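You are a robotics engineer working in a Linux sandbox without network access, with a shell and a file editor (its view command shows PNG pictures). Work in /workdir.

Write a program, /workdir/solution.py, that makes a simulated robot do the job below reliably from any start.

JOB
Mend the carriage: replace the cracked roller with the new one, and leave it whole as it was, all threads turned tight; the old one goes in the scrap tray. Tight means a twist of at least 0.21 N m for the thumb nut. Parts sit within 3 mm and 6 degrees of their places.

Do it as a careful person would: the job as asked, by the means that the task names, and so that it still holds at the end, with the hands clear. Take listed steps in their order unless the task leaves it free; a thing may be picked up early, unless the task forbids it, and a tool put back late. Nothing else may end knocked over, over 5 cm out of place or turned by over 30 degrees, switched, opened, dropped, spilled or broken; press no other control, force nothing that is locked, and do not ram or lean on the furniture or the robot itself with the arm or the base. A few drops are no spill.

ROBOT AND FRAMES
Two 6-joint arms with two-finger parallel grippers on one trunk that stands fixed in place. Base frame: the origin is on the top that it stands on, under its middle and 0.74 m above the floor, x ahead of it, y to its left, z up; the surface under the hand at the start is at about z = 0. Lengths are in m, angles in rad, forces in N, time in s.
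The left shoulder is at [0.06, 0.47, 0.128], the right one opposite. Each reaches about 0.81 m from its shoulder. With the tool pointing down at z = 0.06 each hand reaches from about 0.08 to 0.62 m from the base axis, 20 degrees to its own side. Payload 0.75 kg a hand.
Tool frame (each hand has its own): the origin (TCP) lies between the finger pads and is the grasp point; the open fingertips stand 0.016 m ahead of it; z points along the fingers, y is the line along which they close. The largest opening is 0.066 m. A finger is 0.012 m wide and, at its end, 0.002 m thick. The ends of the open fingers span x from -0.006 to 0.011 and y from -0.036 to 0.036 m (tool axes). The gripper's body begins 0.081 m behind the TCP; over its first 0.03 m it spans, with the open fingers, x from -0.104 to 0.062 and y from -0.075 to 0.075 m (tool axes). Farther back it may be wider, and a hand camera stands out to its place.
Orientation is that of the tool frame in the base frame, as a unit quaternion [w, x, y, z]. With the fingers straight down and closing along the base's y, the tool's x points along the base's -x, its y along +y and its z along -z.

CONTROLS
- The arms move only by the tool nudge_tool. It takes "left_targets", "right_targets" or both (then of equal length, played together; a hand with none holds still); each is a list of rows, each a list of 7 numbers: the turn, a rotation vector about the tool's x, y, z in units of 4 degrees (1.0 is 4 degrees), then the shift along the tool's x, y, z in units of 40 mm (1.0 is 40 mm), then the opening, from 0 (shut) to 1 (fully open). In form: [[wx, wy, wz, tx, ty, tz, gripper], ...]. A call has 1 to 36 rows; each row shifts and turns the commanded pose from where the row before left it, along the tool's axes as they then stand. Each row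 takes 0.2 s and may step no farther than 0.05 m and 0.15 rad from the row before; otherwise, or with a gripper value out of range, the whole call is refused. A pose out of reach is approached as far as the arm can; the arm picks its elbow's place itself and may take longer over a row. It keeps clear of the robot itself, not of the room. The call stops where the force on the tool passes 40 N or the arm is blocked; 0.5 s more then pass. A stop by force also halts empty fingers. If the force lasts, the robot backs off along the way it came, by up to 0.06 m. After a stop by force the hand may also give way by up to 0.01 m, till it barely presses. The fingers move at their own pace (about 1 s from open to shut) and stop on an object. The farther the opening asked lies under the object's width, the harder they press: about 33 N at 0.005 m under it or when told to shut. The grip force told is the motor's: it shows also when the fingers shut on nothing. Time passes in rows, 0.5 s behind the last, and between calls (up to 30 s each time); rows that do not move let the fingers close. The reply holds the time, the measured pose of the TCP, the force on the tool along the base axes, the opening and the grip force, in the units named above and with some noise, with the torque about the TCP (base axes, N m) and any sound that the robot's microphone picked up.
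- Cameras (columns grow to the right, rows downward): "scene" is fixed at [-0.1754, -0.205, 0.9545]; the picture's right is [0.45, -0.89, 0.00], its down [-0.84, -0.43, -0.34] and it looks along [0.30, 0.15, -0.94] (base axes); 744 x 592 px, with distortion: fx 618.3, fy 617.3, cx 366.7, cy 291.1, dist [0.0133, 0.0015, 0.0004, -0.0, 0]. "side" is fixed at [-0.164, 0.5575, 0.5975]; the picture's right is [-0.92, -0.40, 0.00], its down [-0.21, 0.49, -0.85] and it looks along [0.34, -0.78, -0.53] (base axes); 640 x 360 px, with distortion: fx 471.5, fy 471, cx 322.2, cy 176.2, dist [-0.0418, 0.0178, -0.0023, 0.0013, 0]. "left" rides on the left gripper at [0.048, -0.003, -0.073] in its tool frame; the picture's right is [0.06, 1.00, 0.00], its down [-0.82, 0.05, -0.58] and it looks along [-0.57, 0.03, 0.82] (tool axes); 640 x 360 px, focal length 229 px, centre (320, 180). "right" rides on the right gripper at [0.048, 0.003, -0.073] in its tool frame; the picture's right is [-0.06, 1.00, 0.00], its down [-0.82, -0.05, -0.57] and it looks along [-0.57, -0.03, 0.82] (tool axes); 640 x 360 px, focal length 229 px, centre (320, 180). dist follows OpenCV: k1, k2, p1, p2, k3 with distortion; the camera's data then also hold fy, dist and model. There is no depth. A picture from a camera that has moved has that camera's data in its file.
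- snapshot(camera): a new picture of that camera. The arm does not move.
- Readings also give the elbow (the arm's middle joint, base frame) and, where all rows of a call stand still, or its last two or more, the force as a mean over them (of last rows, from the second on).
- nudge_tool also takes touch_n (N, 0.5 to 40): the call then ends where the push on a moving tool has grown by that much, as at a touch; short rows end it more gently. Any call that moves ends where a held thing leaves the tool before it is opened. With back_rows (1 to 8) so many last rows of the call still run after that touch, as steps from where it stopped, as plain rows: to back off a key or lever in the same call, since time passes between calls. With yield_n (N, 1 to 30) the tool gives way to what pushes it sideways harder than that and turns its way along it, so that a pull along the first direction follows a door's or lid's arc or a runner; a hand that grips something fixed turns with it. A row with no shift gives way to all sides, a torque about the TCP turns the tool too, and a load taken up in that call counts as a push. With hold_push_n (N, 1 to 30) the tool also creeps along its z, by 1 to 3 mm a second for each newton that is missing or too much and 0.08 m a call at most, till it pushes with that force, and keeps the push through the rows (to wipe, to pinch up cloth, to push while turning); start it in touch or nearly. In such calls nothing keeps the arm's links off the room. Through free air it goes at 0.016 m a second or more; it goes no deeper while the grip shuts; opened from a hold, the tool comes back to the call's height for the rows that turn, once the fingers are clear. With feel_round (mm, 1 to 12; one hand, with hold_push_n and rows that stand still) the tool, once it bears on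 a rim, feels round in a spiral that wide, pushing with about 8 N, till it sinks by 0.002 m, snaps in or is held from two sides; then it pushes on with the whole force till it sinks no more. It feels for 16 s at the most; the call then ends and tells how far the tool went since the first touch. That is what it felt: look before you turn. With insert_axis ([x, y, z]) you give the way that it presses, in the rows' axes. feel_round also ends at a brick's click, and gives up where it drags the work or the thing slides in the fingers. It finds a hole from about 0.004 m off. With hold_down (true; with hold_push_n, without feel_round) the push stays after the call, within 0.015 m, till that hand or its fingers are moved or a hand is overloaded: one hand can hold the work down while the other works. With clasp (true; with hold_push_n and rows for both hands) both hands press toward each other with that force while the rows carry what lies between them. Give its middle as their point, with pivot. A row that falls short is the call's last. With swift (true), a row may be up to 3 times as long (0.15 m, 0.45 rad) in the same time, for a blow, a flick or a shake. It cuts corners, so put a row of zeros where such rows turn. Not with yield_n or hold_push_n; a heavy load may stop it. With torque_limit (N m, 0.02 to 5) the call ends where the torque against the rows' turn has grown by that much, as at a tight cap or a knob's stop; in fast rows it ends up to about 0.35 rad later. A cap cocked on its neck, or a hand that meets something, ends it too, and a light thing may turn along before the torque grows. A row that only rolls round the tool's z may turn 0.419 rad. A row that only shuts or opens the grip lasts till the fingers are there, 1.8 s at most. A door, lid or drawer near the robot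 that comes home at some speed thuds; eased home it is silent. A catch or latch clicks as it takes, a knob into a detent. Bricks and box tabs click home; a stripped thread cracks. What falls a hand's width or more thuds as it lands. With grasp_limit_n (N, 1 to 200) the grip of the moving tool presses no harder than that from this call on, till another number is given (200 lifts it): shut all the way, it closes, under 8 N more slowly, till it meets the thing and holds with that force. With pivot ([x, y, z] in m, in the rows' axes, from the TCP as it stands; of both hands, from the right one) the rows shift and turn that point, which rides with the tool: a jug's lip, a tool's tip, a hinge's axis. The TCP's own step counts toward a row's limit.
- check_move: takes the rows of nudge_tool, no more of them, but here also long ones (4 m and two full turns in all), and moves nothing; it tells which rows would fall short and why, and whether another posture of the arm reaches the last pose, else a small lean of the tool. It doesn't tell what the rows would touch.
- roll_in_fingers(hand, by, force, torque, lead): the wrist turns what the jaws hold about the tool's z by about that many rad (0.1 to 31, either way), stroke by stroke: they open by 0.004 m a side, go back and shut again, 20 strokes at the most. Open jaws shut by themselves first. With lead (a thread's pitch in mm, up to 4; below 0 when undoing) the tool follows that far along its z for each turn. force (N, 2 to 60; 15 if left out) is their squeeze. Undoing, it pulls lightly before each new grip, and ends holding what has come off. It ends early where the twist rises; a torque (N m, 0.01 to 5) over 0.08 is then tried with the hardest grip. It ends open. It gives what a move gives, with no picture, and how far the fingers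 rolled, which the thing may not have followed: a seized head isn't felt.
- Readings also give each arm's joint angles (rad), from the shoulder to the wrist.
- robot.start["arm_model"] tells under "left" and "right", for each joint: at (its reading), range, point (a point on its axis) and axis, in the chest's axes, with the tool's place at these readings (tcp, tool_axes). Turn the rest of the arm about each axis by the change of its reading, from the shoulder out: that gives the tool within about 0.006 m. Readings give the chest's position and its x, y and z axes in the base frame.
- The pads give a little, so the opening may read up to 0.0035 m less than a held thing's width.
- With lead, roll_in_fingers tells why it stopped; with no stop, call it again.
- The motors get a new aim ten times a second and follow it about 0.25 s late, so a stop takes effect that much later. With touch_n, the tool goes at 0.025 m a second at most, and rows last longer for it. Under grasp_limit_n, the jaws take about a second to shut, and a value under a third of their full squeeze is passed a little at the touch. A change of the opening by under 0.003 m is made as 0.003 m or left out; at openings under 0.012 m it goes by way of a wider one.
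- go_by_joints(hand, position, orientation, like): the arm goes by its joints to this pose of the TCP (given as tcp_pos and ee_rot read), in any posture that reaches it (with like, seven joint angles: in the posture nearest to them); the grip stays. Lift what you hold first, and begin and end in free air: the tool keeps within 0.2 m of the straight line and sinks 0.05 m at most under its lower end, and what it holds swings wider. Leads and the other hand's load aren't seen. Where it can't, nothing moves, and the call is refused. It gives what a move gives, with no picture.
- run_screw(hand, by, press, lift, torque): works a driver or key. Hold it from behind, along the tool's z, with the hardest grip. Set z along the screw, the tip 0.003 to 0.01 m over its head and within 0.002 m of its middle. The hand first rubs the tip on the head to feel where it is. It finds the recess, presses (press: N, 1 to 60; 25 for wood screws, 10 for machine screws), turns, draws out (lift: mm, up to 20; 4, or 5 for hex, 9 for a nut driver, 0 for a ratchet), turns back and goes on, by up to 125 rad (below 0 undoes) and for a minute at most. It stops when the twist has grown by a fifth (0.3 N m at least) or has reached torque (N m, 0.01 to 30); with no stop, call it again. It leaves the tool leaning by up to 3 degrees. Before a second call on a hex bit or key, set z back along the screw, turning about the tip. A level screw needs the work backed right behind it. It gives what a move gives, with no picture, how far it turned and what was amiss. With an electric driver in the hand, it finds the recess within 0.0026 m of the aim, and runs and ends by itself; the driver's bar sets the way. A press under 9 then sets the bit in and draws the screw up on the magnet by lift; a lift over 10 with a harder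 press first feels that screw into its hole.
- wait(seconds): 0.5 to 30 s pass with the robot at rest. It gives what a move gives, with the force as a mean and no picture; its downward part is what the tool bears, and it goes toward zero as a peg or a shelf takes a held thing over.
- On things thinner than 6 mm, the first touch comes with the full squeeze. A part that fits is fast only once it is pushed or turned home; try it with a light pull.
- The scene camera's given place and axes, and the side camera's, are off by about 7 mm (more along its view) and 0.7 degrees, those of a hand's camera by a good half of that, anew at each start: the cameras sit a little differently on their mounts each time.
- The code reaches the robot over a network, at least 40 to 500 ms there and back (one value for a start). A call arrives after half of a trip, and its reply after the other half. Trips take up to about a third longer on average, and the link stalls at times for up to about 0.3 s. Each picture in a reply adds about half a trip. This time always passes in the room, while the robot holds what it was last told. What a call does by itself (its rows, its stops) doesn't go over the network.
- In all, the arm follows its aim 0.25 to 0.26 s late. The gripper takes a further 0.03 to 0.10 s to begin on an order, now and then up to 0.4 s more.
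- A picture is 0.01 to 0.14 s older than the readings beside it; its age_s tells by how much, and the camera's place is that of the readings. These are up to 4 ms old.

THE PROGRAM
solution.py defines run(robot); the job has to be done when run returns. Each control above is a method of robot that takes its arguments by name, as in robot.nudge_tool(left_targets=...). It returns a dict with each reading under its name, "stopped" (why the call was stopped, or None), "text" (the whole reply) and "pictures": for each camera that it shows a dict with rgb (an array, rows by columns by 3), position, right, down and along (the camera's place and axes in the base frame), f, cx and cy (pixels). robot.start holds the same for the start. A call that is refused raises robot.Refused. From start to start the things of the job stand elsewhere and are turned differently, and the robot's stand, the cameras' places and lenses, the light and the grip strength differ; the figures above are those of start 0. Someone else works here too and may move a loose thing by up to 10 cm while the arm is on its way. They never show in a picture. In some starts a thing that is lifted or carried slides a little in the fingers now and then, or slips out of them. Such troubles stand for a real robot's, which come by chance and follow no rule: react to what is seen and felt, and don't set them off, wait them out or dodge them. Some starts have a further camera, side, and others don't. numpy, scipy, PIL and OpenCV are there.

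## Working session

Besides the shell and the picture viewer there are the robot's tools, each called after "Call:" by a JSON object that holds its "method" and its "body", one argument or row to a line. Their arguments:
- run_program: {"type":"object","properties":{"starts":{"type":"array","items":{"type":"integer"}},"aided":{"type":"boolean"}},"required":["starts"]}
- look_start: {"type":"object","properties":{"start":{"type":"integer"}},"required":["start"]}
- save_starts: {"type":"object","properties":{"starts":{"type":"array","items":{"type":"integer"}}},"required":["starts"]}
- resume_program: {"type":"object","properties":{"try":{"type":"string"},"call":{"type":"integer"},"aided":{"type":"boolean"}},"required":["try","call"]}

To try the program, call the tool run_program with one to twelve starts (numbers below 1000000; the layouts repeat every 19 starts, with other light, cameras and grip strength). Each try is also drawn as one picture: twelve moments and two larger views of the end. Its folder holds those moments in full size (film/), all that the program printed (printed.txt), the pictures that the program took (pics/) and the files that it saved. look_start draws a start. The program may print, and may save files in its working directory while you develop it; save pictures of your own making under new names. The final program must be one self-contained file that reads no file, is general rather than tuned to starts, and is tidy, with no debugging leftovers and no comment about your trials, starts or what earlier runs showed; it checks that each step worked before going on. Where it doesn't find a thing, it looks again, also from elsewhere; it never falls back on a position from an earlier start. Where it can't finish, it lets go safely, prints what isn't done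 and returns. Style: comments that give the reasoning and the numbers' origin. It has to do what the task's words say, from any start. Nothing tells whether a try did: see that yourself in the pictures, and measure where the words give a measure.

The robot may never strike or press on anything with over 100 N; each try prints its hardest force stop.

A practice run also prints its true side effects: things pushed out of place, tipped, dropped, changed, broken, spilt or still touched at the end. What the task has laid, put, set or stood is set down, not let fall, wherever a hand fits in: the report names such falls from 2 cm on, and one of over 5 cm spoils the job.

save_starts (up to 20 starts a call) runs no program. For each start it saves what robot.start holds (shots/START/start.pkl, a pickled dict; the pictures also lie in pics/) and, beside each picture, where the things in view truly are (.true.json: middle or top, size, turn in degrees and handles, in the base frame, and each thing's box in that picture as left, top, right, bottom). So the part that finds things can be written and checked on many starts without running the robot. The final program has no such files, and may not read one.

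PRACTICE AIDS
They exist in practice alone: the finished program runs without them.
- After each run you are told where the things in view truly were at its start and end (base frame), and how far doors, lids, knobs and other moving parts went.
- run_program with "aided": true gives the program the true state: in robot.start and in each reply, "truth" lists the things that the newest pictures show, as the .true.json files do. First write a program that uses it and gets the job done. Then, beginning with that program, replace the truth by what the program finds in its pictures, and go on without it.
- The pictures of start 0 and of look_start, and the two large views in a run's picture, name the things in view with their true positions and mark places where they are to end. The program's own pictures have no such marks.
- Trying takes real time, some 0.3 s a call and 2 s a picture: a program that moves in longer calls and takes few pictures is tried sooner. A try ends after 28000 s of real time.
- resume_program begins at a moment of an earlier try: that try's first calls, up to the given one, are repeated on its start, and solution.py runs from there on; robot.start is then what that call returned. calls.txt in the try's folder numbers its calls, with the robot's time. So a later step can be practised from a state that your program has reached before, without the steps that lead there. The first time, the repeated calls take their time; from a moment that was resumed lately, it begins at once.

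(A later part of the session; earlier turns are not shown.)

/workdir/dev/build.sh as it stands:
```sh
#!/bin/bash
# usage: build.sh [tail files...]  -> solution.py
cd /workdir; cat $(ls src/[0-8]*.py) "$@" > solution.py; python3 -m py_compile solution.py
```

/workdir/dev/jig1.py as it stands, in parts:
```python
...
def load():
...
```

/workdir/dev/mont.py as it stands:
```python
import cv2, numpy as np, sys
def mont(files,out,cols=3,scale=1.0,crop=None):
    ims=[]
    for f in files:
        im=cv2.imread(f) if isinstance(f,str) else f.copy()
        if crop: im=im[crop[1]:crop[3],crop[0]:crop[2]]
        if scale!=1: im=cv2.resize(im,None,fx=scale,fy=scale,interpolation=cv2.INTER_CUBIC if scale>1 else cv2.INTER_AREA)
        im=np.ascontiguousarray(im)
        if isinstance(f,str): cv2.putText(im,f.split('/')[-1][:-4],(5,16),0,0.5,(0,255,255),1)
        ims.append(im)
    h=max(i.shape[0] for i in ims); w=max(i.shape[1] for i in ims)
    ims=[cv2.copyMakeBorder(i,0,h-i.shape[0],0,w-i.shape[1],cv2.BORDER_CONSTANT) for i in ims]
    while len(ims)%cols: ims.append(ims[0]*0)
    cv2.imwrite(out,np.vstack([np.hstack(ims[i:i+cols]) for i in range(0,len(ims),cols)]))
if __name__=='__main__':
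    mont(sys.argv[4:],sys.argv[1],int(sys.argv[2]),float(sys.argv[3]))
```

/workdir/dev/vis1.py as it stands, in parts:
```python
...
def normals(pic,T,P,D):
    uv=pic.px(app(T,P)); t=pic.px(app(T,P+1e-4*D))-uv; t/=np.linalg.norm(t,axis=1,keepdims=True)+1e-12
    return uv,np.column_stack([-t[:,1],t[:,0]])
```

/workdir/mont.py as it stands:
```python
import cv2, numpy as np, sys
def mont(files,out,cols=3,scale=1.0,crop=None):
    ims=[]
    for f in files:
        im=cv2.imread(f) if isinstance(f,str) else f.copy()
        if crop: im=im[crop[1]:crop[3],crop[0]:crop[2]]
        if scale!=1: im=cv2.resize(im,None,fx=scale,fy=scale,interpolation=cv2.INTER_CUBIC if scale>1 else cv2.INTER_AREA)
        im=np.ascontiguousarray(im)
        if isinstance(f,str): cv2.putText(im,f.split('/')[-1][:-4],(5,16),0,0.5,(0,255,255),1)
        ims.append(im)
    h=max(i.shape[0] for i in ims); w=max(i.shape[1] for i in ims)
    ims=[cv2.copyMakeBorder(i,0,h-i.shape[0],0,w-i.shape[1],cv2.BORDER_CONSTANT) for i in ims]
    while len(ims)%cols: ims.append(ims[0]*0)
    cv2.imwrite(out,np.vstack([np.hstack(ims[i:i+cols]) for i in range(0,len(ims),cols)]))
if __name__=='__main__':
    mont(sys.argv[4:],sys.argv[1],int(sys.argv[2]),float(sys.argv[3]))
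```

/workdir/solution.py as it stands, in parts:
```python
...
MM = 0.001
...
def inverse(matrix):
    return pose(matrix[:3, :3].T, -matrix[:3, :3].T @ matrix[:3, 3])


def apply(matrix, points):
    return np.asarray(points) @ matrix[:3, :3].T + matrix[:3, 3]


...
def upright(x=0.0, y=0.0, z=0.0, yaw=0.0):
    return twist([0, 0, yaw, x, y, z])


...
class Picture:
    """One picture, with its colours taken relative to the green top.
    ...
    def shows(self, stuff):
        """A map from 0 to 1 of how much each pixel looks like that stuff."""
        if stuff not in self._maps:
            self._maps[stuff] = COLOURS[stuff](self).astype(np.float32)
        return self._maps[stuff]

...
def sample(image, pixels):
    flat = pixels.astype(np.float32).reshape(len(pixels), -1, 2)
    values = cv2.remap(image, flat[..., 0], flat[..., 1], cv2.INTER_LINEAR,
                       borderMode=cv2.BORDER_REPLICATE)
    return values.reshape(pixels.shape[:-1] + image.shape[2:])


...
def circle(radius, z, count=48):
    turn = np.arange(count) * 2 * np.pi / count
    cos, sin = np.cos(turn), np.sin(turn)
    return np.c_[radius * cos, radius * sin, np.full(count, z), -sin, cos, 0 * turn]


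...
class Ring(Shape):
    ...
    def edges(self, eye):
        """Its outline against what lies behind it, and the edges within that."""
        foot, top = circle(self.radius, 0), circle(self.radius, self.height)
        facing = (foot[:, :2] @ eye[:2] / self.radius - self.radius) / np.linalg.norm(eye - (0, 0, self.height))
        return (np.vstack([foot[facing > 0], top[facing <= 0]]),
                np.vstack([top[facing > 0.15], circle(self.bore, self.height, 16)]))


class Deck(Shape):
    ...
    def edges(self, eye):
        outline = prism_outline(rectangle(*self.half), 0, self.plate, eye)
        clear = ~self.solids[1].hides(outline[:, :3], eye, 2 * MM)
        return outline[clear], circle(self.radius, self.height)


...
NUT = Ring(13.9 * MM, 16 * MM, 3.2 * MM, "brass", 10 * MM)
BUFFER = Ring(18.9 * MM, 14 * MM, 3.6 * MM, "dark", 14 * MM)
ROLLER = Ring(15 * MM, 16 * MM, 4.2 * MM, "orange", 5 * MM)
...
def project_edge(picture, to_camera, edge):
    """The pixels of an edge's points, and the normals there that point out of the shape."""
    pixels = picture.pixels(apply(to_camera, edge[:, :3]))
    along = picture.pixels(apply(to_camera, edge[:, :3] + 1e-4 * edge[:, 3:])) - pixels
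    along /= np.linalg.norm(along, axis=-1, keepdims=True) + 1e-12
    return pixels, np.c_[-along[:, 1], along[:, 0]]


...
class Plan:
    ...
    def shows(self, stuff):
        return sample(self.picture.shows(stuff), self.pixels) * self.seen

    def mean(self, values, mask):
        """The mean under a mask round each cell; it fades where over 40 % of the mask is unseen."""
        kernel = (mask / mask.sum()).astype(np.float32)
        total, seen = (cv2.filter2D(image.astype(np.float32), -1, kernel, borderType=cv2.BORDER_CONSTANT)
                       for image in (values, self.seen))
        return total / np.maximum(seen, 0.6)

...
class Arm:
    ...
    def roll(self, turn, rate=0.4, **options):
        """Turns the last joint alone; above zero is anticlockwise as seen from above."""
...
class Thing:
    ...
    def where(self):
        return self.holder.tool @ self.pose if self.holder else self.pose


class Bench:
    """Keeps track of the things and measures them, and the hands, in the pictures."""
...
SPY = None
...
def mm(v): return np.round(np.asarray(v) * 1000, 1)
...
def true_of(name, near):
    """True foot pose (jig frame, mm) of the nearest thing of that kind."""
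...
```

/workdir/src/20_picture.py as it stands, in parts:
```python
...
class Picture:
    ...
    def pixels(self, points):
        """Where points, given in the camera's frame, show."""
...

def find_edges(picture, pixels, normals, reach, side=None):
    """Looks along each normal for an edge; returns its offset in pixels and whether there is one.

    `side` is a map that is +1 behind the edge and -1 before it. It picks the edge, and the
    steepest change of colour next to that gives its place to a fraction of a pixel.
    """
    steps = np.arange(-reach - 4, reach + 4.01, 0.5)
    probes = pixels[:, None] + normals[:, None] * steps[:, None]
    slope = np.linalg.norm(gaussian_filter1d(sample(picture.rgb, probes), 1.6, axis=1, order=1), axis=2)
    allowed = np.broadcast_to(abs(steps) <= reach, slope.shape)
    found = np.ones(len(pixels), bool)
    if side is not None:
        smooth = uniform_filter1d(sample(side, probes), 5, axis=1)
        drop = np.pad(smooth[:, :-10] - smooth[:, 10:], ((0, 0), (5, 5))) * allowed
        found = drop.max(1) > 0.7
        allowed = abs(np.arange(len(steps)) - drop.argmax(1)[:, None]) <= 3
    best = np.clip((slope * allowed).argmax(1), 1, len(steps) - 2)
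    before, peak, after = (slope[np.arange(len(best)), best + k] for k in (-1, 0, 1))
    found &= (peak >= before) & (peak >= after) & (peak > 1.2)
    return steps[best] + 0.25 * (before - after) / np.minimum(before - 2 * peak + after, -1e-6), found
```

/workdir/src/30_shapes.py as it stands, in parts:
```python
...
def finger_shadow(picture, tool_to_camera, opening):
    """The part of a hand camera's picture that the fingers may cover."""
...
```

```bash
cd /workdir; grep -v "! snapshot" runs/007_start0/printed.txt | sed 's/  */ /g' | awk '/PUT_ASIDE left deck/{f=1} f' | grep -v "look " | cut -c1-170 | sed -n '1,150p'
```

```text
[166 383s] PUT_ASIDE left deck
[166 383s] TAKE left deck
[171 393s] settle True in 2 off [-0.3 1. -1.2] tilt [ 0.1 -0.5]
[173 396s] settle True in 1 off [ 0.6 -0.5 0.1] tilt [-0.1 0.2]
[174 398s] grip 57.3 32.8 N [ 2.4 0.1 61.4] tilt [-0.3 0.3] yaw -0.4 F [ 1. -3. 0.6]
[176 402s] move [ 1.9 1. 95.2] tilt [-0.1 -0.1] yaw -0.4 off [ 0.1 1.1 -0.2] F [ 0. -1.5 -2.3]
[177 402s] deck [-0.4 1.2 70.1] tilt [ 0.1 -0.2] yaw 0.2 hand [ 2. 0.1 25.3] [0.3 0. ] moved [0. 0.1 0.1] n 72 0.76 true [ 0. 1. 70.] tilt 0 yaw 0.0
[177 402s] SET_DOWN left [ 75. 300. 0.] tilt [0. 0.] yaw -0.0 -0.0
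[179 407s] deck [ 67. 298.1 14.9] tilt [-0.5 1.3] yaw 0.2 hand [ 4. 0.1 25.2] [-0.3 -0. ] moved [-2. 0.1 0.1] n 65 0.68 true [ 69. 298. 14.] tilt 1 yaw 0.0
[180 410s] move [ 82.5 296.9 25.5] tilt [-0.2 0.1] yaw -0.2 off [ 3.4 -2.9 4.3] F [-4.8 2.8 11.3]
[181 412s] grip 66.0 0.1 N [ 83.5 296.6 24.4] tilt [-0.1 0. ] yaw -0.2 F [-0.5 0.4 1.1]
[182 414s] TAKE right cracked roller
[182 414s] REST left
[189 431s] settle True in 3 off [0. 0.6 0.5] tilt [ 0.6 -0.6]
[193 437s] settle True in 3 off [ 0.4 0. -0.8] tilt [-0.5 -0.2]
[194 439s] grip 28.8 33.0 N [-24. -39.4 36.6] tilt [-0.4 -0.2] yaw 90.8 F [ 0.3 3.2 -0.7]
[196 442s] move [-24.4 -38.9 57.9] tilt [-0.3 0.1] yaw 90.7 off [-0.5 0.3 -1.9] F [ 0.3 1.3 -2.2]
[197 442s] cracked roller [-24.1 -39.3 39.3] tilt [0.7 1. ] yaw 0.4 hand [ 0.5 0.1 19.1] [0.9 1.1] moved [-0.1 0.5 -0.3] n 43 0.67 true [-24. -40. 40.] tilt 0 yaw 1.0
[197 442s] SET_DOWN right [ -86. -371. 4.] tilt [0. 0.] yaw -26.0 1.5707963267948963
[199 448s] cracked roller [ -83.8 -372.5 16.5] tilt [-0.2 -0.9] yaw -1.1 hand [ 0.5 0.1 19.1] [0.9 1.1] moved [0. 0. 0.] n 0 0.00 true [ -84. -372. 17.] tilt 2 yaw 0.0
[200 451s] move [ -85. -371.7 22.8] tilt [-1.4 -0.9] yaw 89.7 off [ 1.2 -0.9 3.7] F [ 0.4 -8.2 24.2]
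[201 452s] grip 43.7 0.2 N [ -85.1 -370.8 20.5] tilt [-1.6 -0.8] yaw 89.9 F [ 0.5 -0.3 4.3]
[202 454s] PUT_BACK right new roller
[202 454s] TAKE right new roller
[204 458s] spot new roller [ -60. -134. 0.] tilt [0. 0.] yaw -0.0 1.30 true [ -60. -137. 0.] tilt 0 yaw 66.0
[204 458s] new roller [ -60. -134. 0.] tilt [0. 0.] yaw -0.0 hand [-2. -2.8 54.9] [-0.8 -0.4] moved [0. 0. 0.] n 0 0.00 true [ -60. -137. 0.] tilt 0 yaw 66.0
[205 461s] settle True in 0 off [ 0.3 1.2 -0.6] tilt [-0.3 0.1]
[207 464s] settle True in 1 off [ 0. 0.2 -0.2] tilt [-0.2 0.2]
[208 465s] grip 28.5 32.9 N [ -60.7 -132.4 18.9] tilt [0. 0.1] yaw 89.9 F [ 0.1 -0.1 4.3]
[210 468s] move [ -61. -133.6 32.8] tilt [0.3 0.7] yaw 90.2 off [-0.8 -1.1 -1. ] F [-0.7 0.7 -1.7]
[211 468s] new roller [ -59.3 -134.2 16.1] tilt [0.1 1.5] yaw 0.3 hand [ 0.4 -1.2 17.1] [ 0.9 -0.1] moved [1.2 1. 1.7] n 21 0.34 true [ -60. -138. 15.] tilt 1 yaw 67.0
[211 468s] THREAD_ON right new roller 0.018000000000000002
[213 472s] new roller [-24.7 -40.5 44.1] tilt [0.2 1.6] yaw -0.1 hand [-0. 0.4 18.2] [ 1.1 -0. ] moved [-0.4 1.4 0.6] n 20 0.32 true [-24. -45. 44.] tilt 0 yaw 66.0
[214 474s] move [-23.4 -37.8 56.7] tilt [-0. -0.1] yaw 89.8 off [ 0.4 1.2 -0. ] F [0.4 0.1 1.2]
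[222 485s] settle False in 8 off [ 1.7 0.8 -0.6] tilt [-0.1 0.5]
[223 485s] new roller [-22. -38.5 39.1] tilt [-0.2 1.6] yaw 0.4 hand [ 0.4 0.2 17.1] [ 1.1 -0.2] moved [-0.2 1. 1.6] n 22 0.35 true [-22. -43. 38.] tilt 0 yaw 67.0
[226 489s] settle True in 3 off [ 0. -0.4 -0.9] tilt [0.4 0.7]
[227 492s] move [-24.3 -36.1 49.1] tilt [ 0.2 -0.2] yaw 89.9 off [-0.5 2.6 2.4] F [-0.5 2.8 0.8]
[228 492s] new roller [-22.8 -36.1 31.5] tilt [0.4 0.7] yaw 0.1 hand [ 0.2 -1.2 17.7] [1. 0.1] moved [1.2 1.2 1. ] n 28 0.44 true [-24. -41. 31.] tilt 1 yaw 66.0
[229 495s] move [-24.5 -35.9 36.5] tilt [ 0.2 -0.4] yaw 89.6 off [-0.5 0.1 3.7] F [ 0.5 0.3 10.7]
[230 495s] new roller [-22.9 -36. 19.4] tilt [0.4 0.5] yaw -0.2 hand [ 0.3 -1.2 17.3] [0.9 0.2] moved [1.2 1.2 1.4] n 23 0.37 true [-24. -41. 18.] tilt 0 yaw 66.0
[231 497s] grip 43.2 0.1 N [-28.5 -37. 33.6] tilt [ 0.1 -0. ] yaw 89.9 F [-1.2 0.7 9.8]
[233 499s] PUT_BACK left deck
[233 499s] TAKE left deck
[233 499s] REST right
[236 511s] spot deck [ 79.5 297.9 0. ] tilt [0. 0.] yaw 2.0 1.06 true [ 81. 296. 0.] tilt 0 yaw 0.0
[236 511s] deck [ 80.4 296.4 0.3] tilt [0. 0.] yaw 0.3 hand [-1.8 -0.8 60.7] [-0.4 -0.8] moved [ 0.9 -1.5 0.3] n 62 0.54 true [ 81. 296. 0.] tilt 0 yaw 0.0
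[237 514s] settle True in 0 off [ 0.5 -0.9 -0.4] tilt [ 0.2 -0. ]
[239 517s] settle True in 1 off [-0.4 -0.2 0.3] tilt [-0.2 0.3]
[240 519s] grip 57.3 32.8 N [ 82.1 296.8 25.3] tilt [-0.3 0. ] yaw 0.5 F [-0.8 -0.3 2.8]
[242 522s] move [ 82.8 297.7 41.4] tilt [-0.3 -0. ] yaw 0.5 off [1.3 0.8 1.3] F [-1.1 -0.5 -3.6]
[243 522s] deck [ 82.7 297.7 17.1] tilt [1.7 0.3] yaw 0.4 hand [-0.1 0.1 25.3] [ 2.1 -0.1] moved [ 1.4 0.1 -0.5] n 68 0.73 true [ 82. 297. 17.] tilt 0 yaw 0.0
[243 522s] THREAD_ON left deck 0.036000000000000004
[245 527s] deck [ 4.3 1.3 73.3] tilt [-0.6 -0.8] yaw 0.4 hand [-0.1 -0. 25.5] [ 2.6 -0.1] moved [ 0. -0.1 -0.2] n 53 0.57 true [ 2. 1. 74.] tilt 3 yaw 0.0
[246 530s] move [-0.7 -3.4 89.3] tilt [-2.2 -0.3] yaw 0.2 off [ 0.3 -2.9 -3. ] F [ 0.1 -0.9 -0.3]
[250 535s] settle True in 4 off [-0.3 -0. -0. ] tilt [-2.4 -0.7]
[251 535s] deck [-0.6 -0.2 66.7] tilt [ 0.2 -0.5] yaw 0.4 hand [-0.1 0.1 25.5] [ 2.7 -0.2] moved [ 0. 0. -0.3] n 55 0.59 true [-2. -1. 68.] tilt 2 yaw 0.0
[259 546s] settle False in 8 off [0.9 0.6 0.6] tilt [-2.8 -0.6]
[260 549s] move [-1.7 -0.8 88.4] tilt [-2.3 0.2] yaw 0.2 off [-0.7 -0.4 6.1] F [-1.3 -0.8 10.2]
[261 549s] deck [-0.8 -0.8 63. ] tilt [0.4 0.2] yaw 0.2 hand [-0.1 -0. 25.5] [ 2.8 -0. ] moved [ 0. -0.1 -0.2] n 56 0.60 true [-3. -1. 64.] tilt 2 yaw 0.0
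[262 551s] move [-0.6 0.5 94.1] tilt [-2.4 0. ] yaw 0.2 off [ 0.7 0.8 -5.3] F [ 0.2 0.2 -2.4]
[263 551s] deck [ 0.3 0.4 69.1] tilt [0.2 0.1] yaw 0.2 hand [-0.1 0.1 25.4] [2.6 0. ] moved [-0. 0.1 0.1] n 54 0.58 true [-2. 0. 70.] tilt 2 yaw 0.0
[264 553s] move [-0.1 0.3 94.2] tilt [-2.6 0.1] yaw 0.2 off [1.2 0.5 1.7] F [ 0.4 0. -0.1]
[268 559s] settle True in 4 off [-0.3 -0.3 0.5] tilt [-2.9 0. ]
[269 559s] deck [-0.7 -0.1 67.6] tilt [-0. -0.1] yaw 0.4 hand [-0.1 0.1 25.4] [2.7 0.1] moved [-0. 0.1 0.1] n 55 0.59 true [-3. -1. 68.] tilt 3 yaw 0.0
[270 561s] settle True in 1 off [-0.2 -0.1 0.8] tilt [-2.9 0. ]
[271 563s] move [-0.4 -0.5 85.4] tilt [-3. 0.1] yaw 0.4 off [ 0.9 -0.2 2.9] F [0.4 0.4 0.5]
[272 563s] deck [ 0.6 -0.4 60. ] tilt [-0.5 0.3] yaw 0.3 hand [-0. 0.3 25.3] [ 2.5 -0.1] moved [-0.1 0.3 0.2] n 52 0.56 true [-1. -1. 61.] tilt 3 yaw 0.0
[273 567s] move [ 0.9 -0.8 60.6] tilt [-2.8 0.2] yaw 0.2 off [ 1.6 -0.1 3.1] F [-1.5 1.1 13. ]
[274 567s] deck [ 1.5 -1. 35.6] tilt [0.5 0.3] yaw 0.2 hand [ 0. 0.1 25.1] [3.4 0. ] moved [-0.2 0.1 0.4] n 56 0.60 true [ 0. -1. 36.] tilt 1 yaw 0.0
[275 570s] grip 66.0 0.1 N [ 0.9 -2. 59. ] tilt [-3. 0.5] yaw 0.6 F [-0.5 -0.7 7.7]
[277 572s] PUT_BACK left left buffer
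[277 572s] TAKE left left buffer
[279 578s] spot left buffer [ 44.3 163.9 0. ] tilt [0. 0.] yaw -0.0 1.43 true [ 45. 164. 0.] tilt 0 yaw 0.0
[279 578s] left buffer [ 44.8 164.9 0.3] tilt [-0. 0.] yaw -0.0 hand [ 5.6 0.8 60. ] [ 0.9 -0.4] moved [0.5 1. 0.3] n 72 1.00 true [ 45. 164. 0.] tilt 0 yaw 0.0
[281 581s] settle True in 1 off [-0.5 0.9 -0.7] tilt [ 0.2 -0.4]
[283 584s] settle True in 1 off [ 0.5 0.5 -0.4] tilt [ 0. -0.]
[284 586s] grip 35.2 32.9 N [ 45.4 163.9 18.6] tilt [ 0. -0.] yaw -89.5 F [ 0.3 -0.1 8.1]
[286 588s] move [ 45.2 163.6 34.2] tilt [0.1 0.2] yaw -89.5 off [ 0.1 -0.7 0.8] F [-0.5 -0.4 -2.1]
[287 588s] left buffer [ 44.8 164.5 15.6] tilt [0.1 0.5] yaw 0.0 hand [ 0.5 0.1 18.6] [-0.3 -0. ] moved [ 0.1 -0.2 -0.6] n 51 0.82 true [ 45. 164. 16.] tilt 0 yaw 0.0
[287 588s] THREAD_ON left left buffer 0.043000000000000003
[289 592s] left buffer [ 0.5 70.1 72.2] tilt [-0.2 -0.5] yaw -0.9 hand [ 0.3 0.1 18.9] [-0.4 0. ] moved [-0. -0.2 -0.2] n 47 0.76 true [ 1. 70. 73.] tilt 1 yaw -1.0
[290 595s] move [-0.2 68.1 86.5] tilt [-0.1 -0.3] yaw -90.0 off [ 0.2 -1.5 0.6] F [0.3 0.3 0.8]
[295 601s] settle True in 5 off [-0.3 -0.2 0.9] tilt [ 0.2 -0.1]
[296 601s] left buffer [-0.6 69.8 67.7] tilt [0. 0.2] yaw 0.3 hand [ 0.3 0.1 19.1] [-0.3 0. ] moved [ 0. -0. -0.2] n 51 0.82 true [-1. 70. 68.] tilt 0 yaw 0.0
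[296 601s] settle True in 0 off [-0.2 0.1 0.7] tilt [ 0.1 -0.2]
[297 604s] move [-0.5 69.6 75.8] tilt [ 0.2 -0.3] yaw -90.0 off [-0. 0.4 -0.3] F [-0.5 0.3 0.5]
[298 604s] left buffer [-0.5 70.1 56.7] tilt [-0. 0.2] yaw -0.5 hand [ 0.3 0.1 19. ] [-0.5 0.1] moved [0. 0. 0.1] n 50 0.81 true [-1. 70. 57.] tilt 0 yaw 0.0
[299 608s] move [ 0.1 70. 61.5] tilt [ 0.1 -0.2] yaw -90.1 off [0.6 0.2 3.5] F [-1.5 2. 9.4]
[300 608s] left buffer [-0.4 70.2 42.3] tilt [-0. 0.5] yaw -0.6 hand [ 0.2 0.1 19.1] [-0.6 0.1] moved [-0. -0.1 -0.1] n 42 0.68 true [ 0. 71. 43.] tilt 0 yaw 0.0
[301 610s] grip 51.2 0.0 N [ 0.2 70.1 61.6] tilt [ 0. -0.1] yaw -90.1 F [-0.8 1.2 -0.1]
[303 612s] SCREW_ON left left thumb nut
[303 612s] TAKE left left thumb nut
[305 616s] spot left thumb nut [-31.1 161.2 0. ] tilt [0. 0.] yaw -0.0 1.48 true [-29. 164. 0.] tilt 0 yaw 213.0
[305 616s] left thumb nut [-29.4 164.8 -0.1] tilt [0. 0.] yaw -0.0 hand [ 1.8 0.2 58.8] [ 0.4 -0.2] moved [ 1.7 3.6 -0.1] n 48 0.63 true [-29. 164. 0.] tilt 0 yaw 213.0
[307 619s] settle True in 1 off [-0.2 1.1 1. ] tilt [ 0.1 -0.1]
[309 623s] settle True in 1 off [-0.1 0.5 -0. ] tilt [ 0. -0.1]
[310 624s] grip 26.7 33.4 N [-29.5 163.9 18.4] tilt [0. 0.] yaw -91.2 F [ 1. -0.2 2.7]
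[312 627s] move [-29. 163.8 34.1] tilt [-0.3 0.1] yaw -91.3 off [ 0.7 -0.2 0.9] F [ 0.6 0.3 -2.2]
[313 627s] left thumb nut [-29. 163.4 14.2] tilt [-0.6 2.2] yaw 0.1 hand [-0.4 0.2 19.7] [-2.1 0.2] moved [ 0.1 -1.2 -1.3] n 43 0.68 true [-29. 164. 16.] tilt 0 yaw 213.0
[313 627s] THREAD_ON left left thumb nut 0.061
[315 631s] left thumb nut [ 0.7 71. 72.6] tilt [0.1 0.9] yaw 1.3 hand [-1. 0.3 20.3] [-3.4 0.5] moved [ 0.1 -0.6 -0.7] n 52 0.81 true [ 1. 73. 75.] tilt 3 yaw 215.0
[316 633s] move [-2.4 68.7 87.2] tilt [ 0.6 -3.5] yaw -90.0 off [-2. -1.1 -0.1] F [-0.6 2.7 -1. ]
[317 635s] settle True in 1 off [-0.5 0. -0.1] tilt [ 0.1 -4. ]
[318 635s] left thumb nut [-0.7 69.8 66.9] tilt [-0.6 0. ] yaw 1.0 hand [-1.3 0.3 20.5] [-4. 0.7] moved [ 0.1 -0.3 -0.2] n 54 0.84 true [-1. 72. 70.] tilt 4 yaw 214.0
[318 635s] settle True in 0 off [-0.4 0.1 -0.1] tilt [ 0.1 -4. ]
[319 638s] move [-0.5 68.5 80.7] tilt [ 0.4 -3.7] yaw -90.3 off [-0.2 -1.1 3.2] F [-2. 2. 8.5]
[320 638s] left thumb nut [-0.3 68.7 60.8] tilt [-0.4 2.4] yaw 0.9 hand [-1.3 0.3 20. ] [-6.1 0.8] moved [-0.1 -0. 0.6] n 50 0.81 true [ 0. 70. 63.] tilt 0 yaw 216.0
[321 640s] roll -2.00 [-0.9 70.2 79.9] tilt [ 0.7 -3.9] yaw 155.7 F [-1.1 2.8 5.9] T [ 0.02 -0.1 0.07] true [ 1. 69. 63.] tilt 0 yaw 104.0
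[322 642s] grip 42.0 0.1 N [-0.2 68.7 78.8] tilt [ 0.5 -3.6] yaw 155.4 F [ 0.9 -0.2 0.7]
[323 685s] ! roll_in_fingers {'hand': 'left', 'by': 12, 'force': 15, 'lead': 1.0, 'torque': 0.3} -> the grip shut on nothing {'fingers rolled': 6.632, 'strokes': 3}
[325 688s] PUT_BACK right right buffer
[325 688s] TAKE right right buffer
[325 688s] REST left
[328 698s] spot right buffer [ -27.6 -192.6 0. ] tilt [0. 0.] yaw -0.0 1.40 true [ -28. -195. 0.] tilt 0 yaw 0.0
[328 698s] right buffer [ -28.3 -196.2 0.9] tilt [ 0. -0.] yaw -0.0 hand [-2.3 1.7 54.8] [-0.9 0.6] moved [-0.7 -3.6 0.9] n 74 1.00 true [ -28. -195. 0.] tilt 0 yaw 0.0
[333 706s] settle True in 4 off [-0.6 -0.3 -1.8] tilt [ 0.5 -0.1]
[341 717s] settle True in 7 off [-0.1 -0.2 -0.7] tilt [0.3 0.6]
[342 719s] grip 35.2 32.7 N [ -26.6 -194.7 19.5] tilt [-0.1 0.5] yaw 90.6 F [-0.6 -2. 0.2]
[344 722s] move [ -27. -194.6 35.1] tilt [-0.1 0.2] yaw 90.8 off [-0.7 0.5 0.7] F [ 0.1 -0.7 -2.5]
[345 722s] right buffer [ -26.6 -196. 16.2] tilt [ 0.1 -0.6] yaw 0.2 hand [ 1.4 0.1 19. ] [-0.7 0.2] moved [-0. -0.5 -0.5] n 49 0.80 true [ -26. -195. 16.] tilt 0 yaw 0.0
[345 722s] THREAD_ON right right buffer 0.043000000000000003
[347 726s] right buffer [ -0.5 -70.5 71.5] tilt [0.1 0.3] yaw -0.9 hand [ 1.3 -0. 19.3] [-1. 0.1] moved [ 0.1 0.1 -0.3] n 51 0.84 true [ 0. -71. 72.] tilt 1 yaw -1.0
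[348 728s] move [ -0.3 -66.1 87.3] tilt [-0. 0.8] yaw 90.3 off [-0.6 2.2 1. ] F [ 0.2 -0.1 1.3]
[356 738s] settle False in 8 off [0.3 0.8 1.8] tilt [-0.1 0.7]
[357 738s] right buffer [ 1.3 -69.1 68.5] tilt [-0.1 -0.2] yaw -0.3 hand [ 1.2 -0.1 19.4] [-1. -0.] moved [ 0. 0.1 -0.1] n 54 0.89 true [ 1. -70. 69.] tilt 1 yaw 0.0
[361 744s] settle True in 4 off [ 0.3 0.1 -0.7] tilt [0. 1.1]
[362 747s] move [ 0.5 -67.6 76.9] tilt [0. 0.7] yaw 90.1 off [0.2 0.6 0.5] F [-0.3 0.4 0.8]
[363 747s] right buffer [ 0.9 -69.3 57.3] tilt [-0. -0.4] yaw -0.7 hand [ 1.3 -0.1 19.4] [-1.1 -0.1] moved [-0. -0. 0.] n 49 0.80 true [ 1. -70. 58.] tilt 0 yaw -1.0
[364 750s] move [ -0.1 -67.5 61.9] tilt [0.4 0.9] yaw 89.6 off [-0.9 0.2 3.6] F [-0.5 -1.6 10.3]
[365 750s] right buffer [ 0.2 -68.7 42.2] tilt [ 0. -0.4] yaw -1.1 hand [ 1. 0. 19.7] [-1.3 -0.3] moved [-0.1 0.3 -0.3] n 29 0.66 true [ 0. -69. 43.] tilt 1 yaw -1.0
[366 752s] grip 51.2 0.1 N [ 0.2 -67.8 58.4] tilt [0.3 0.8] yaw 89.5 F [1.1 0.8 0.9]
[368 755s] SCREW_ON right right thumb nut
[368 755s] TAKE right right thumb nut
[370 758s] spot right thumb nut [ 30.3 -168.4 0. ] tilt [0. 0.] yaw -0.0 1.05 true [ 30. -168. 0.] tilt 0 yaw 180.0
[370 758s] right thumb nut [ 30.4 -168.2 -0.3] tilt [-0. -0.] yaw -0.0 hand [ 4.2 -1.3 58.9] [ 0.6 -0.1] moved [ 0. 0.2 -0.3] n 51 0.67 true [ 30. -168. 0.] tilt 0 yaw 18
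[375 766s] settle True in 4 off [-0.3 -0.7 -0.9] tilt [ 0.3 -0.4]
[378 771s] settle True in 2 off [ 0.2 0.5 -0. ] tilt [0.1 0.1]
[379 772s] grip 27.0 32.8 N [ 30.8 -165.3 20.1] tilt [ 0.2 -0.2] yaw 89.7 F [ 1.3 2.4 -0.9]
[381 775s] move [ 30.2 -163.7 34.8] tilt [ 0.1 -0.6] yaw 89.8 off [-1. 2. -0.] F [ 0.2 -0.4 -2.1]
[382 775s] right thumb nut [ 30.8 -165.2 14.2] tilt [ 0. -2.3] yaw 0.1 hand [ 1.7 -0.1 20.7] [-1.7 -0. ] moved [ 0.1 0.8 -0.6] n 41 0.64 true [ 31. -166. 15.] tilt 0 yaw 
[382 775s] THREAD_ON right right thumb nut 0.061
[384 779s] right thumb nut [ -0.1 -69.4 73.1] tilt [-0.1 -0.7] yaw 0.4 hand [ 1.3 -0. 21.2] [-2.6 -0.1] moved [-0. 0.4 -0.5] n 44 0.69 true [ 0. -71. 75.] tilt 2 yaw 180.
[385 781s] move [ -0.4 -67.2 89.1] tilt [0.1 2.5] yaw 89.9 off [-0.9 0.3 1. ] F [-0.2 -2.1 -0.5]
[393 792s] settle False in 8 off [ 0.9 -0.5 -0.8] tilt [-0.6 3.2]
[394 792s] right thumb nut [ 2.1 -70.1 66.4] tilt [-0.4 -0.1] yaw 0.2 hand [ 1.1 -0.1 21.3] [-3.3 0.1] moved [ 0.1 0.2 -0.1] n 55 0.87 true [ 2. -72. 69.] tilt 3 yaw 180.
[400 800s] settle True in 6 off [-0.2 -0.3 -0.2] tilt [-0.3 3.2]
[401 803s] move [ -0.7 -66.8 81.9] tilt [0. 3.2] yaw 90.1 off [-1. 0.5 3.7] F [-0.8 1.1 8.3]
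[402 803s] right thumb nut [ -0.2 -68.9 61.2] tilt [ 0.3 -1.8] yaw 0.6 hand [ 0.8 0. 20.9] [-5. 0.2] moved [-0.1 0.3 0.4] n 50 0.81 true [ 0. -70. 63.] tilt 0 yaw 179.0
[403 805s] roll -2.00 [ 2.2 -70.6 81.1] tilt [-0.2 3.9] yaw -23.9 F [-0.6 -5. 8.1] T [0. 0.09 0.12] true [ 0. -70. 63.] tilt 0 yaw 64.0
```

```bash
cd /workdir/runs/007_start0; python3 -c "
import sys; sys.path.insert(0,'/workdir')
from mont import mont
mont(['v204.jpg','v211.jpg','v223.jpg','v305.jpg','v313.jpg','v318.jpg','v287.jpg','v296.jpg','v197.jpg'],'/workdir/view/a.png',3,1.5,(470,130,810,420))"
```

```text
(no output)
```

View /workdir/view/a.png

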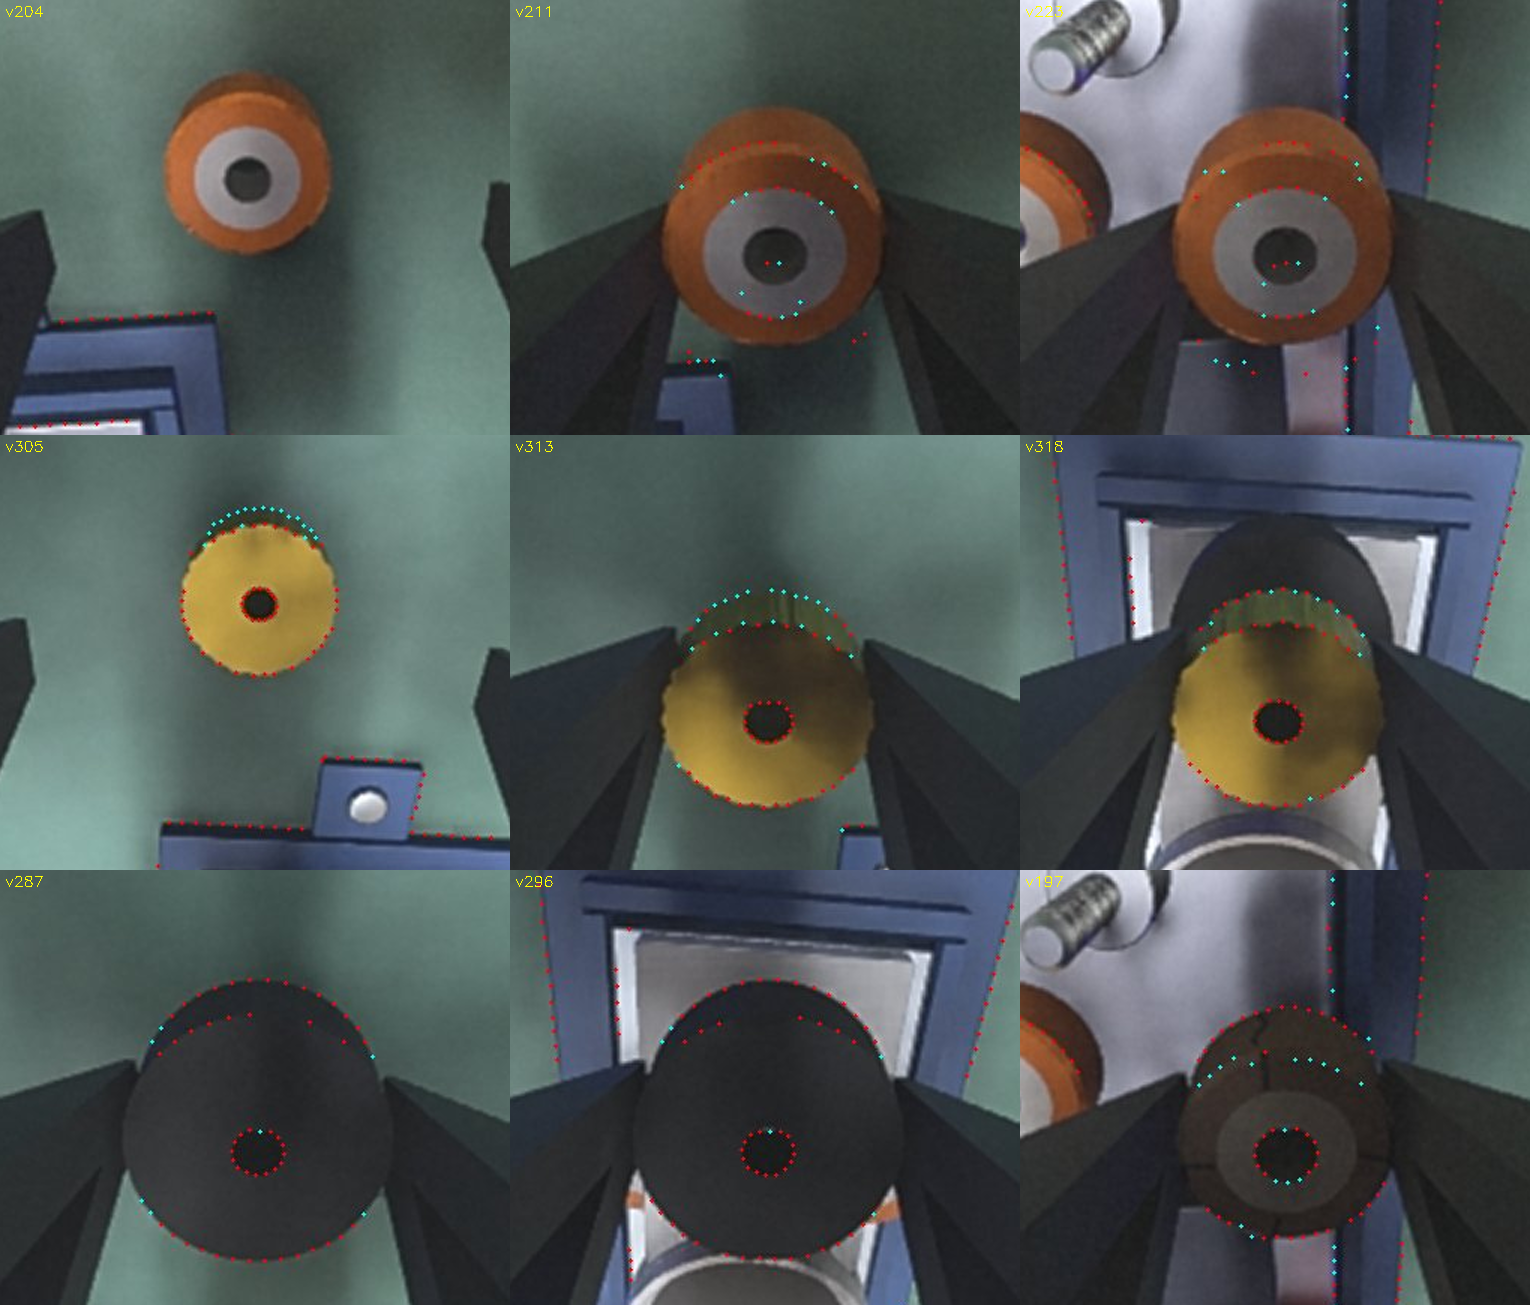

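```bash
cd /workdir; cat > dev/collect.py <<'EOF'
"""Replays a run with that run's own solution and keeps every part measurement for offline work."""
import sys, os, pickle, importlib.util, io, contextlib, numpy as np
for run in sys.argv[1:]:
    d=f'/workdir/runs/{run}'
    spec=importlib.util.spec_from_file_location('sol',d+'/solution.py'); S=importlib.util.module_from_spec(spec); spec.loader.exec_module(S)
    os.makedirs('/tmp/replay',exist_ok=True); os.chdir('/tmp/replay'); S.draw=lambda *a:None
    out=[]; f=S.Bench.measure
    def m(self,arm,picture,part,guess,*a,**k):
        r=f(self,arm,picture,part,guess,*a,**k)
        out.append(dict(n=S.SPY.n,name=part.name,held=part.holder is not None,guess=guess,pose=r.pose,camera=arm.camera,tool=arm.tool,opening=arm.opening,data=S.SPY.old[S.SPY.n][2]['pictures'][arm.side],true=S.true_of(part.name,r.pose),
            others=[(p.name,p.where()) for p in self.parts if p is not part and p.pose is not None]))
        return r
    S.Bench.measure=m; S.REPLAY=(d+'/replies.pkl',10**6)
    with contextlib.redirect_stdout(io.StringIO()):
        try: S.run(None)
        except SystemExit: pass
    pickle.dump(out,open(d+'/measures.pkl','wb')); print(run,len(out))
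EOF
python3 dev/collect.py 007_start0 007_start14 007_start3 007_start7; cat > /tmp/t.py <<'EOF'
import sys,pickle; sys.path.insert(0,'/workdir')
from solution import *
M=pickle.load(open('/workdir/runs/007_start0/measures.pkl','rb'))
m=[m for m in M if m['n']==204][0]
p=Picture(m['data']); cam=m['camera']
e=ROLLER.edges(apply(inverse(m['guess']),cam[:3,3]))[0]
px,nm=project_edge(p,inverse(cam)@m['guess'],e)
print(len(e),sample(p.shows('top'),px+nm*10).round(1)); print(sample(p.red,px+nm*10).round(2),sample(p.blue,px+nm*10).round(2))
print([(n,mm(T[:3,3])) for n,T in m['others']])
EOF
python3 /tmp/t.py
```

```text
007_start0 49
007_start14 46
007_start3 5
007_start7 3
48 [1.  0.9 0.9 0.8 0.8 0.7 0.6 0.6 0.6 0.7 0.8 0.8 0.8 0.9 0.9 0.9 0.9 0.9 0.9 0.9 1.  1.  0.9 0.9 1.  0.9 1.  0.9 0.9 0.9 0.9 0.7 0.8 0.8 0.6 0.5 0.5 0.7 0.7 0.7 0.8 1.  1.  1.  1.  1.  1.  1. ]
[0.03 0.03 0.05 0.07 0.05 0.08 0.09 0.09 0.09 0.07 0.05 0.05 0.05 0.04 0.04 0.04 0.03 0.03 0.04 0.03 0.02 0.01 0.03 0.03 0.02 0.02 0.02 0.03 0.04 0.04 0.03 0.06 0.05 0.04 0.06 0.06 0.07 0.06 0.04
 0.05 0.04 0.01 0.01 0.01 0.02 0.02 0.01 0.01] [ 0.    0.    0.01  0.01 -0.01  0.01  0.01  0.    0.   -0.01 -0.01  0.    0.02  0.01  0.01  0.01  0.01  0.02  0.03  0.02  0.01  0.01  0.01  0.02  0.02  0.02  0.01  0.03  0.03  0.02  0.02  0.05  0.04
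  0.04  0.07  0.08  0.08  0.05  0.06  0.07  0.04  0.02  0.02  0.02  0.01  0.01  0.02  0.02]
[('left thumb nut', array([-29.2, 165.1,  -1.5])), ('right thumb nut', array([  30.2, -166.5,   -1.5])), ('left buffer', array([ 45.2, 164.8,  -0.3])), ('right buffer', array([ -28.7, -195.7,    0.1])), ('deck', array([ 78.6, 297. ,   0.3])), ('cracked roller', array([ -84.6, -371.9,    3.7])), ('roller', array([-24.,  40.,  18.])), ('roller', array([ 24., -40.,  18.])), ('roller', array([24., 40., 18.]))]
```

```bash
cd /workdir; cat >> /tmp/t.py <<'EOF'
side=1-2*p.shows('top')
off,found=find_edges(p,px,nm,12,side); print(off.round(1),found.sum())
print(sample(p.shows('top'),px-nm*6).round(1))
p.hidden=finger_shadow(p,inverse(inverse(m['tool'])@cam),m['opening']); print(sample(p.hidden,px), px[::8])
EOF
python3 /tmp/t.py | tail -14; grep -n "def measure" -A22 src/50_bench.py | tail -12
```

```text
[0.03 0.03 0.05 0.07 0.05 0.08 0.09 0.09 0.09 0.07 0.05 0.05 0.05 0.04 0.04 0.04 0.03 0.03 0.04 0.03 0.02 0.01 0.03 0.03 0.02 0.02 0.02 0.03 0.04 0.04 0.03 0.06 0.05 0.04 0.06 0.06 0.07 0.06 0.04
 0.05 0.04 0.01 0.01 0.01 0.02 0.02 0.01 0.01] [ 0.    0.    0.01  0.01 -0.01  0.01  0.01  0.    0.   -0.01 -0.01  0.    0.02  0.01  0.01  0.01  0.01  0.02  0.03  0.02  0.01  0.01  0.01  0.02  0.02  0.02  0.01  0.03  0.03  0.02  0.02  0.05  0.04
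  0.04  0.07  0.08  0.08  0.05  0.06  0.07  0.04  0.02  0.02  0.02  0.01  0.01  0.02  0.02]
[('left thumb nut', array([-29.2, 165.1,  -1.5])), ('right thumb nut', array([  30.2, -166.5,   -1.5])), ('left buffer', array([ 45.2, 164.8,  -0.3])), ('right buffer', array([ -28.7, -195.7,    0.1])), ('deck', array([ 78.6, 297. ,   0.3])), ('cracked roller', array([ -84.6, -371.9,    3.7])), ('roller', array([-24.,  40.,  18.])), ('roller', array([ 24., -40.,  18.])), ('roller', array([24., 40., 18.]))]
[       0.9 -1408569.6        1.4        2.7        2.8       -0.5        4.8        4.2        4.9        5.6        5.8  -987786.1        5.3        5.3        5.         4.6        3.2        3.1
 -1201194.9        2.6       -0.2       -0.8       -1.7       -2.4       -3.        -4.1       -4.8       -4.9       -5.5       -6.1 -1189639.9       -5.8 -1024586.4 -1070356.5 -1542268.9 -1895562.4
 -1290982.2  -837716.4  -761260.6  -542763.1       -3.5     -121.9       -2.8       -1.6       -1.4       -1.3        1.1       -0.4] 3
[0. 0. 0. 0. 0. 0. 0. 0. 0. 0. 0. 0. 0. 0. 0. 0. 0. 0. 0. 0. 0. 0. 0. 0. 0. 0. 0. 0. 0. 0. 0. 0. 0. 0. 0. 0. 0. 0. 0. 0. 0. 0. 0. 0. 0. 0. 0. 0.]
[0. 0. 0. 0. 0. 0. 0. 0. 0. 0. 0. 0. 0. 0. 0. 0. 0. 0. 0. 0. 0. 0. 0. 0. 0. 0. 0. 0. 0. 0. 0. 0. 0. 0. 0. 0. 0. 0. 0. 0. 0. 0. 0. 0. 0. 0. 0. 0.] [[341.66 112.13]
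 [322.91  94.99]
 [298.49 103.55]
 [296.05 143.98]
 [319.63 154.29]
 [341.65 141.16]]
154-
155-        def edges(change, reach):
156-            now = guess @ twist(change)
157-            outline, inner = part.shape.edges(apply(inverse(now), camera[:3, 3]))
158-            found = [(outline, side)] + [(inner, None)] * (reach <= 3)
159-            found = [(edge[self.in_view(picture, camera, moved(now, edge), part, 0.5 * MM)], by) for edge, by in found]
160-            return [(0, edge, by) for edge, by in found if len(edge)]
161-
162-        fit = Fit(picture, lambda change: [inverse(camera) @ guess @ twist(change)], edges,
163-                  np.diag(np.square(spread)), (12, 8, 5, 3, 2) if on_top else reaches)
164-        fit.pose = guess @ twist(fit.state)
165-        return fit
```

```bash
cd /workdir; python3 - <<'EOF'
s=open('src/20_picture.py').read()
a=s.index('def find_edges')
s=s[:a]+'''def find_edges(picture, pixels, normals, reach, side=None):
    """Looks along each normal for an edge; returns its offset in pixels and whether there is one.

    `side` is a map that is +1 behind the edge and -1 before it. It picks the edge, though only
    within 3 pixels, as strong colours bleed; the steepest change next to that gives its place.
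    """
    steps = np.arange(-reach - 4, reach + 4.01, 0.5)
    probes = pixels[:, None] + normals[:, None] * steps[:, None]
    slope = np.linalg.norm(gaussian_filter1d(sample(picture.rgb, probes), 1.6, axis=1, order=1), axis=2)
    weight = (abs(steps) <= reach) * 1.0
    if side is not None:
        smooth = uniform_filter1d(sample(side, probes), 5, axis=1)
        drop = np.pad(smooth[:, :-10] - smooth[:, 10:], ((0, 0), (5, 5))) * weight
        away = steps - steps[drop.argmax(1)][:, None]
        weight = np.maximum(1 - (away / 3.6) ** 2, 0) * (drop.max(1) > 0.7)[:, None]
    peaks = (slope >= np.roll(slope, 1, 1)) & (slope >= np.roll(slope, -1, 1)) & (slope > 1.2)
    strength = (slope * weight * peaks)[:, 1:-1]
    best = strength.argmax(1) + 1
    before, peak, after = (slope[np.arange(len(best)), best + k] for k in (-1, 0, 1))
    offset = steps[best] + 0.25 * (before - after) / np.minimum(before - 2 * peak + after, -1e-6)
    return offset, strength.max(1) > 0
'''
open('src/20_picture.py','w').write(s)
EOF
dev/build.sh dev/devtools.py; cat > dev/shape1.py <<'EOF'
import sys,pickle; sys.path.insert(0,'/workdir')
from solution import *
from scipy.optimize import least_squares
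import re
M=[m for r in sys.argv[1:] for m in pickle.load(open(f'/workdir/runs/{r}/measures.pkl','rb'))]
def true(m):
    v=re.match(r'true \[(.*)\] tilt (\S+)',m['true']); return np.array(v.group(1).split(),float)*MM, float(v.group(2))
for key,sh in (('nut',NUT),('buffer',BUFFER),('roller',ROLLER)):
    ms=[m for m in M if key in m['name'] and true(m)[1]<=1 and 'cracked' not in m['name']]
    # parameters: far rim r, near top r, foot r, foot z, bore r, hub r, height
    P=np.array([sh.radius,sh.radius,0,sh.bore,9.3*MM,sh.height]); X=[]
    for m in ms:
        m['p']=Picture(m['data']); m['p'].hidden=finger_shadow(m['p'],inverse(inverse(m['tool'])@m['camera']),m['opening'])
        X.append(true(m)[0])
    X=np.array(X); T0=X.copy()
    def feats(P,eye):
        c=circle(1,0); facing=(c[:,:2]@eye[:2]-sh.radius)/np.linalg.norm(eye)
        F=[(c[facing<-0.05],P[0],P[5]-(1*MM if key=='roller' else 0)),(c[facing>0.05],P[1],P[2]),(c[::3],P[3],P[5])]
        if key=='roller': F.append((c[::2],P[4],P[5]))
        else: F.append((c[facing>0.15],P[0],P[5]))
        return [np.c_[e[:,:2]*r,np.full(len(e),z),e[:,3:]] for e,r,z in F]
    for reach in (5,4,3,2,2):
        obs=[]
        for m,x in zip(ms,X):
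            eye=m['camera'][:3,3]-x; o=[]
            for e in feats(P,eye):
                px,nm=project_edge(m['p'],inverse(m['camera'])@upright(*x),e); off,f=find_edges(m['p'],px,nm,reach)
                f&=sample(m['p'].hidden,px)<0.1
                o.append((f,(px+nm*off[:,None])[f],nm[f]))
            obs.append((eye,o))
        def res(v,split=False):
            P=v[:6]*MM; X=v[6:].reshape(-1,3)*MM; R=[]
            for m,x,(eye,o) in zip(ms,X,obs):
                for e,(f,s,nm) in zip(feats(P,eye),o):
                    R.append(((m['p'].pixels(apply(inverse(m['camera']),e[f,:3]+x))-s)*nm).sum(1))
            if split: return R
            return np.r_[np.concatenate(R)/0.5,((X-T0)/MM/[1,1,0.5]).ravel(),(v[1]-v[0])/0.1,(v[4]-9.3)/3]
        r=least_squares(res,np.r_[P,X.ravel()]/MM,loss='cauchy'); P=r.x[:6]*MM; X=r.x[6:].reshape(-1,3)*MM
    R=res(r.x,True)
    print(key,len(ms),'rim r, foot r, foot z, bore, hub, height',mm(P*10)/10,'rms',[round(float(np.median(abs(np.concatenate(R[k::4])))),2) for k in range(4)],'mean',[round(float(np.median(np.concatenate(R[k::4]))),2) for k in range(4)])
    print('  vs truth',mm((X-T0).mean(0)),mm((X-T0).std(0)))
EOF
python3 dev/shape1.py 007_start0 007_start14 007_start3 007_start7
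```

```text
nut 23 rim r, foot r, foot z, bore, hub, height [13.99 13.92  3.63  3.29  9.3  15.32] rms [0.29, 0.35, 0.14, 0.43] mean [-0.01, -0.03, 0.01, 0.0]
  vs truth [-0.   0.1  0. ] [0.3 0.5 0.3]
buffer 35 rim r, foot r, foot z, bore, hub, height [18.94 18.43 -3.17  3.58  9.3  13.41] rms [0.29, 0.11, 0.23, 0.3] mean [0.04, 0.01, -0.01, -0.12]
  vs truth [0.1 0.1 0.1] [0.4 0.6 0.5]
roller 12 rim r, foot r, foot z, bore, hub, height [15.   15.06  0.04  4.28  9.66 16.23] rms [0.23, 0.16, 0.12, 0.11] mean [0.01, -0.0, 0.02, -0.0]
  vs truth [ 0.1 -0.  -0. ] [0.4 0.4 0.2]
```

```bash
cd /workdir; ls runs/007_start0/v*.jpg | tr '\n' ' ' | sed 's/runs.007_start0.//g'; python3 - <<'EOF'
import pickle,cv2,numpy as np
from mont import mont
R=[]
with open('runs/007_start0/replies.pkl','rb') as f:
    try:
        while 1: R.append(pickle.load(f))
    except EOFError: pass
def im(n): 
    p=list(R[n][2]['pictures'].values())[0]['rgb']; return (255*(p[...,::-1]/255.)**0.7).astype(np.uint8)
mont([im(71)[240:360,260:380],im(9)[200:320,260:380],im(305)[180:300,260:380],im(302)[100:220,260:380],im(324)[100:220,260:380],im(185)[20:140,220:340]],'view/a.png',3,4)
EOF
```

```text
v005.jpg v007.jpg v009.jpg v063.jpg v071.jpg v073.jpg v075.jpg v080.jpg v084.jpg v086.jpg v088.jpg v094.jpg v096.jpg v098.jpg v142.jpg v146.jpg v148.jpg v150.jpg v155.jpg v159.jpg v161.jpg v163.jpg v168.jpg v175.jpg v177.jpg v179.jpg v185.jpg v195.jpg v197.jpg v199.jpg v204.jpg v209.jpg v211.jpg v213.jpg v223.jpg v228.jpg v230.jpg v233.jpg v236.jpg v241.jpg v243.jpg v245.jpg v251.jpg v261.jpg v263.jpg v269.jpg v272.jpg v274.jpg v277.jpg v279.jpg v285.jpg v287.jpg v289.jpg v296.jpg v298.jpg v300.jpg v303.jpg v305.jpg v311.jpg v313.jpg v315.jpg v318.jpg v320.jpg v324.jpg v328.jpg v343.jpg v345.jpg v347.jpg v357.jpg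 v363.jpg v365.jpg v368.jpg v370.jpg v380.jpg v382.jpg v384.jpg v394.jpg v402.jpg v406.jpg Traceback (most recent call last):
  File "<stdin>", line 10, in <module>
  File "<stdin>", line 9, in im
IndexError: list index out of range
```

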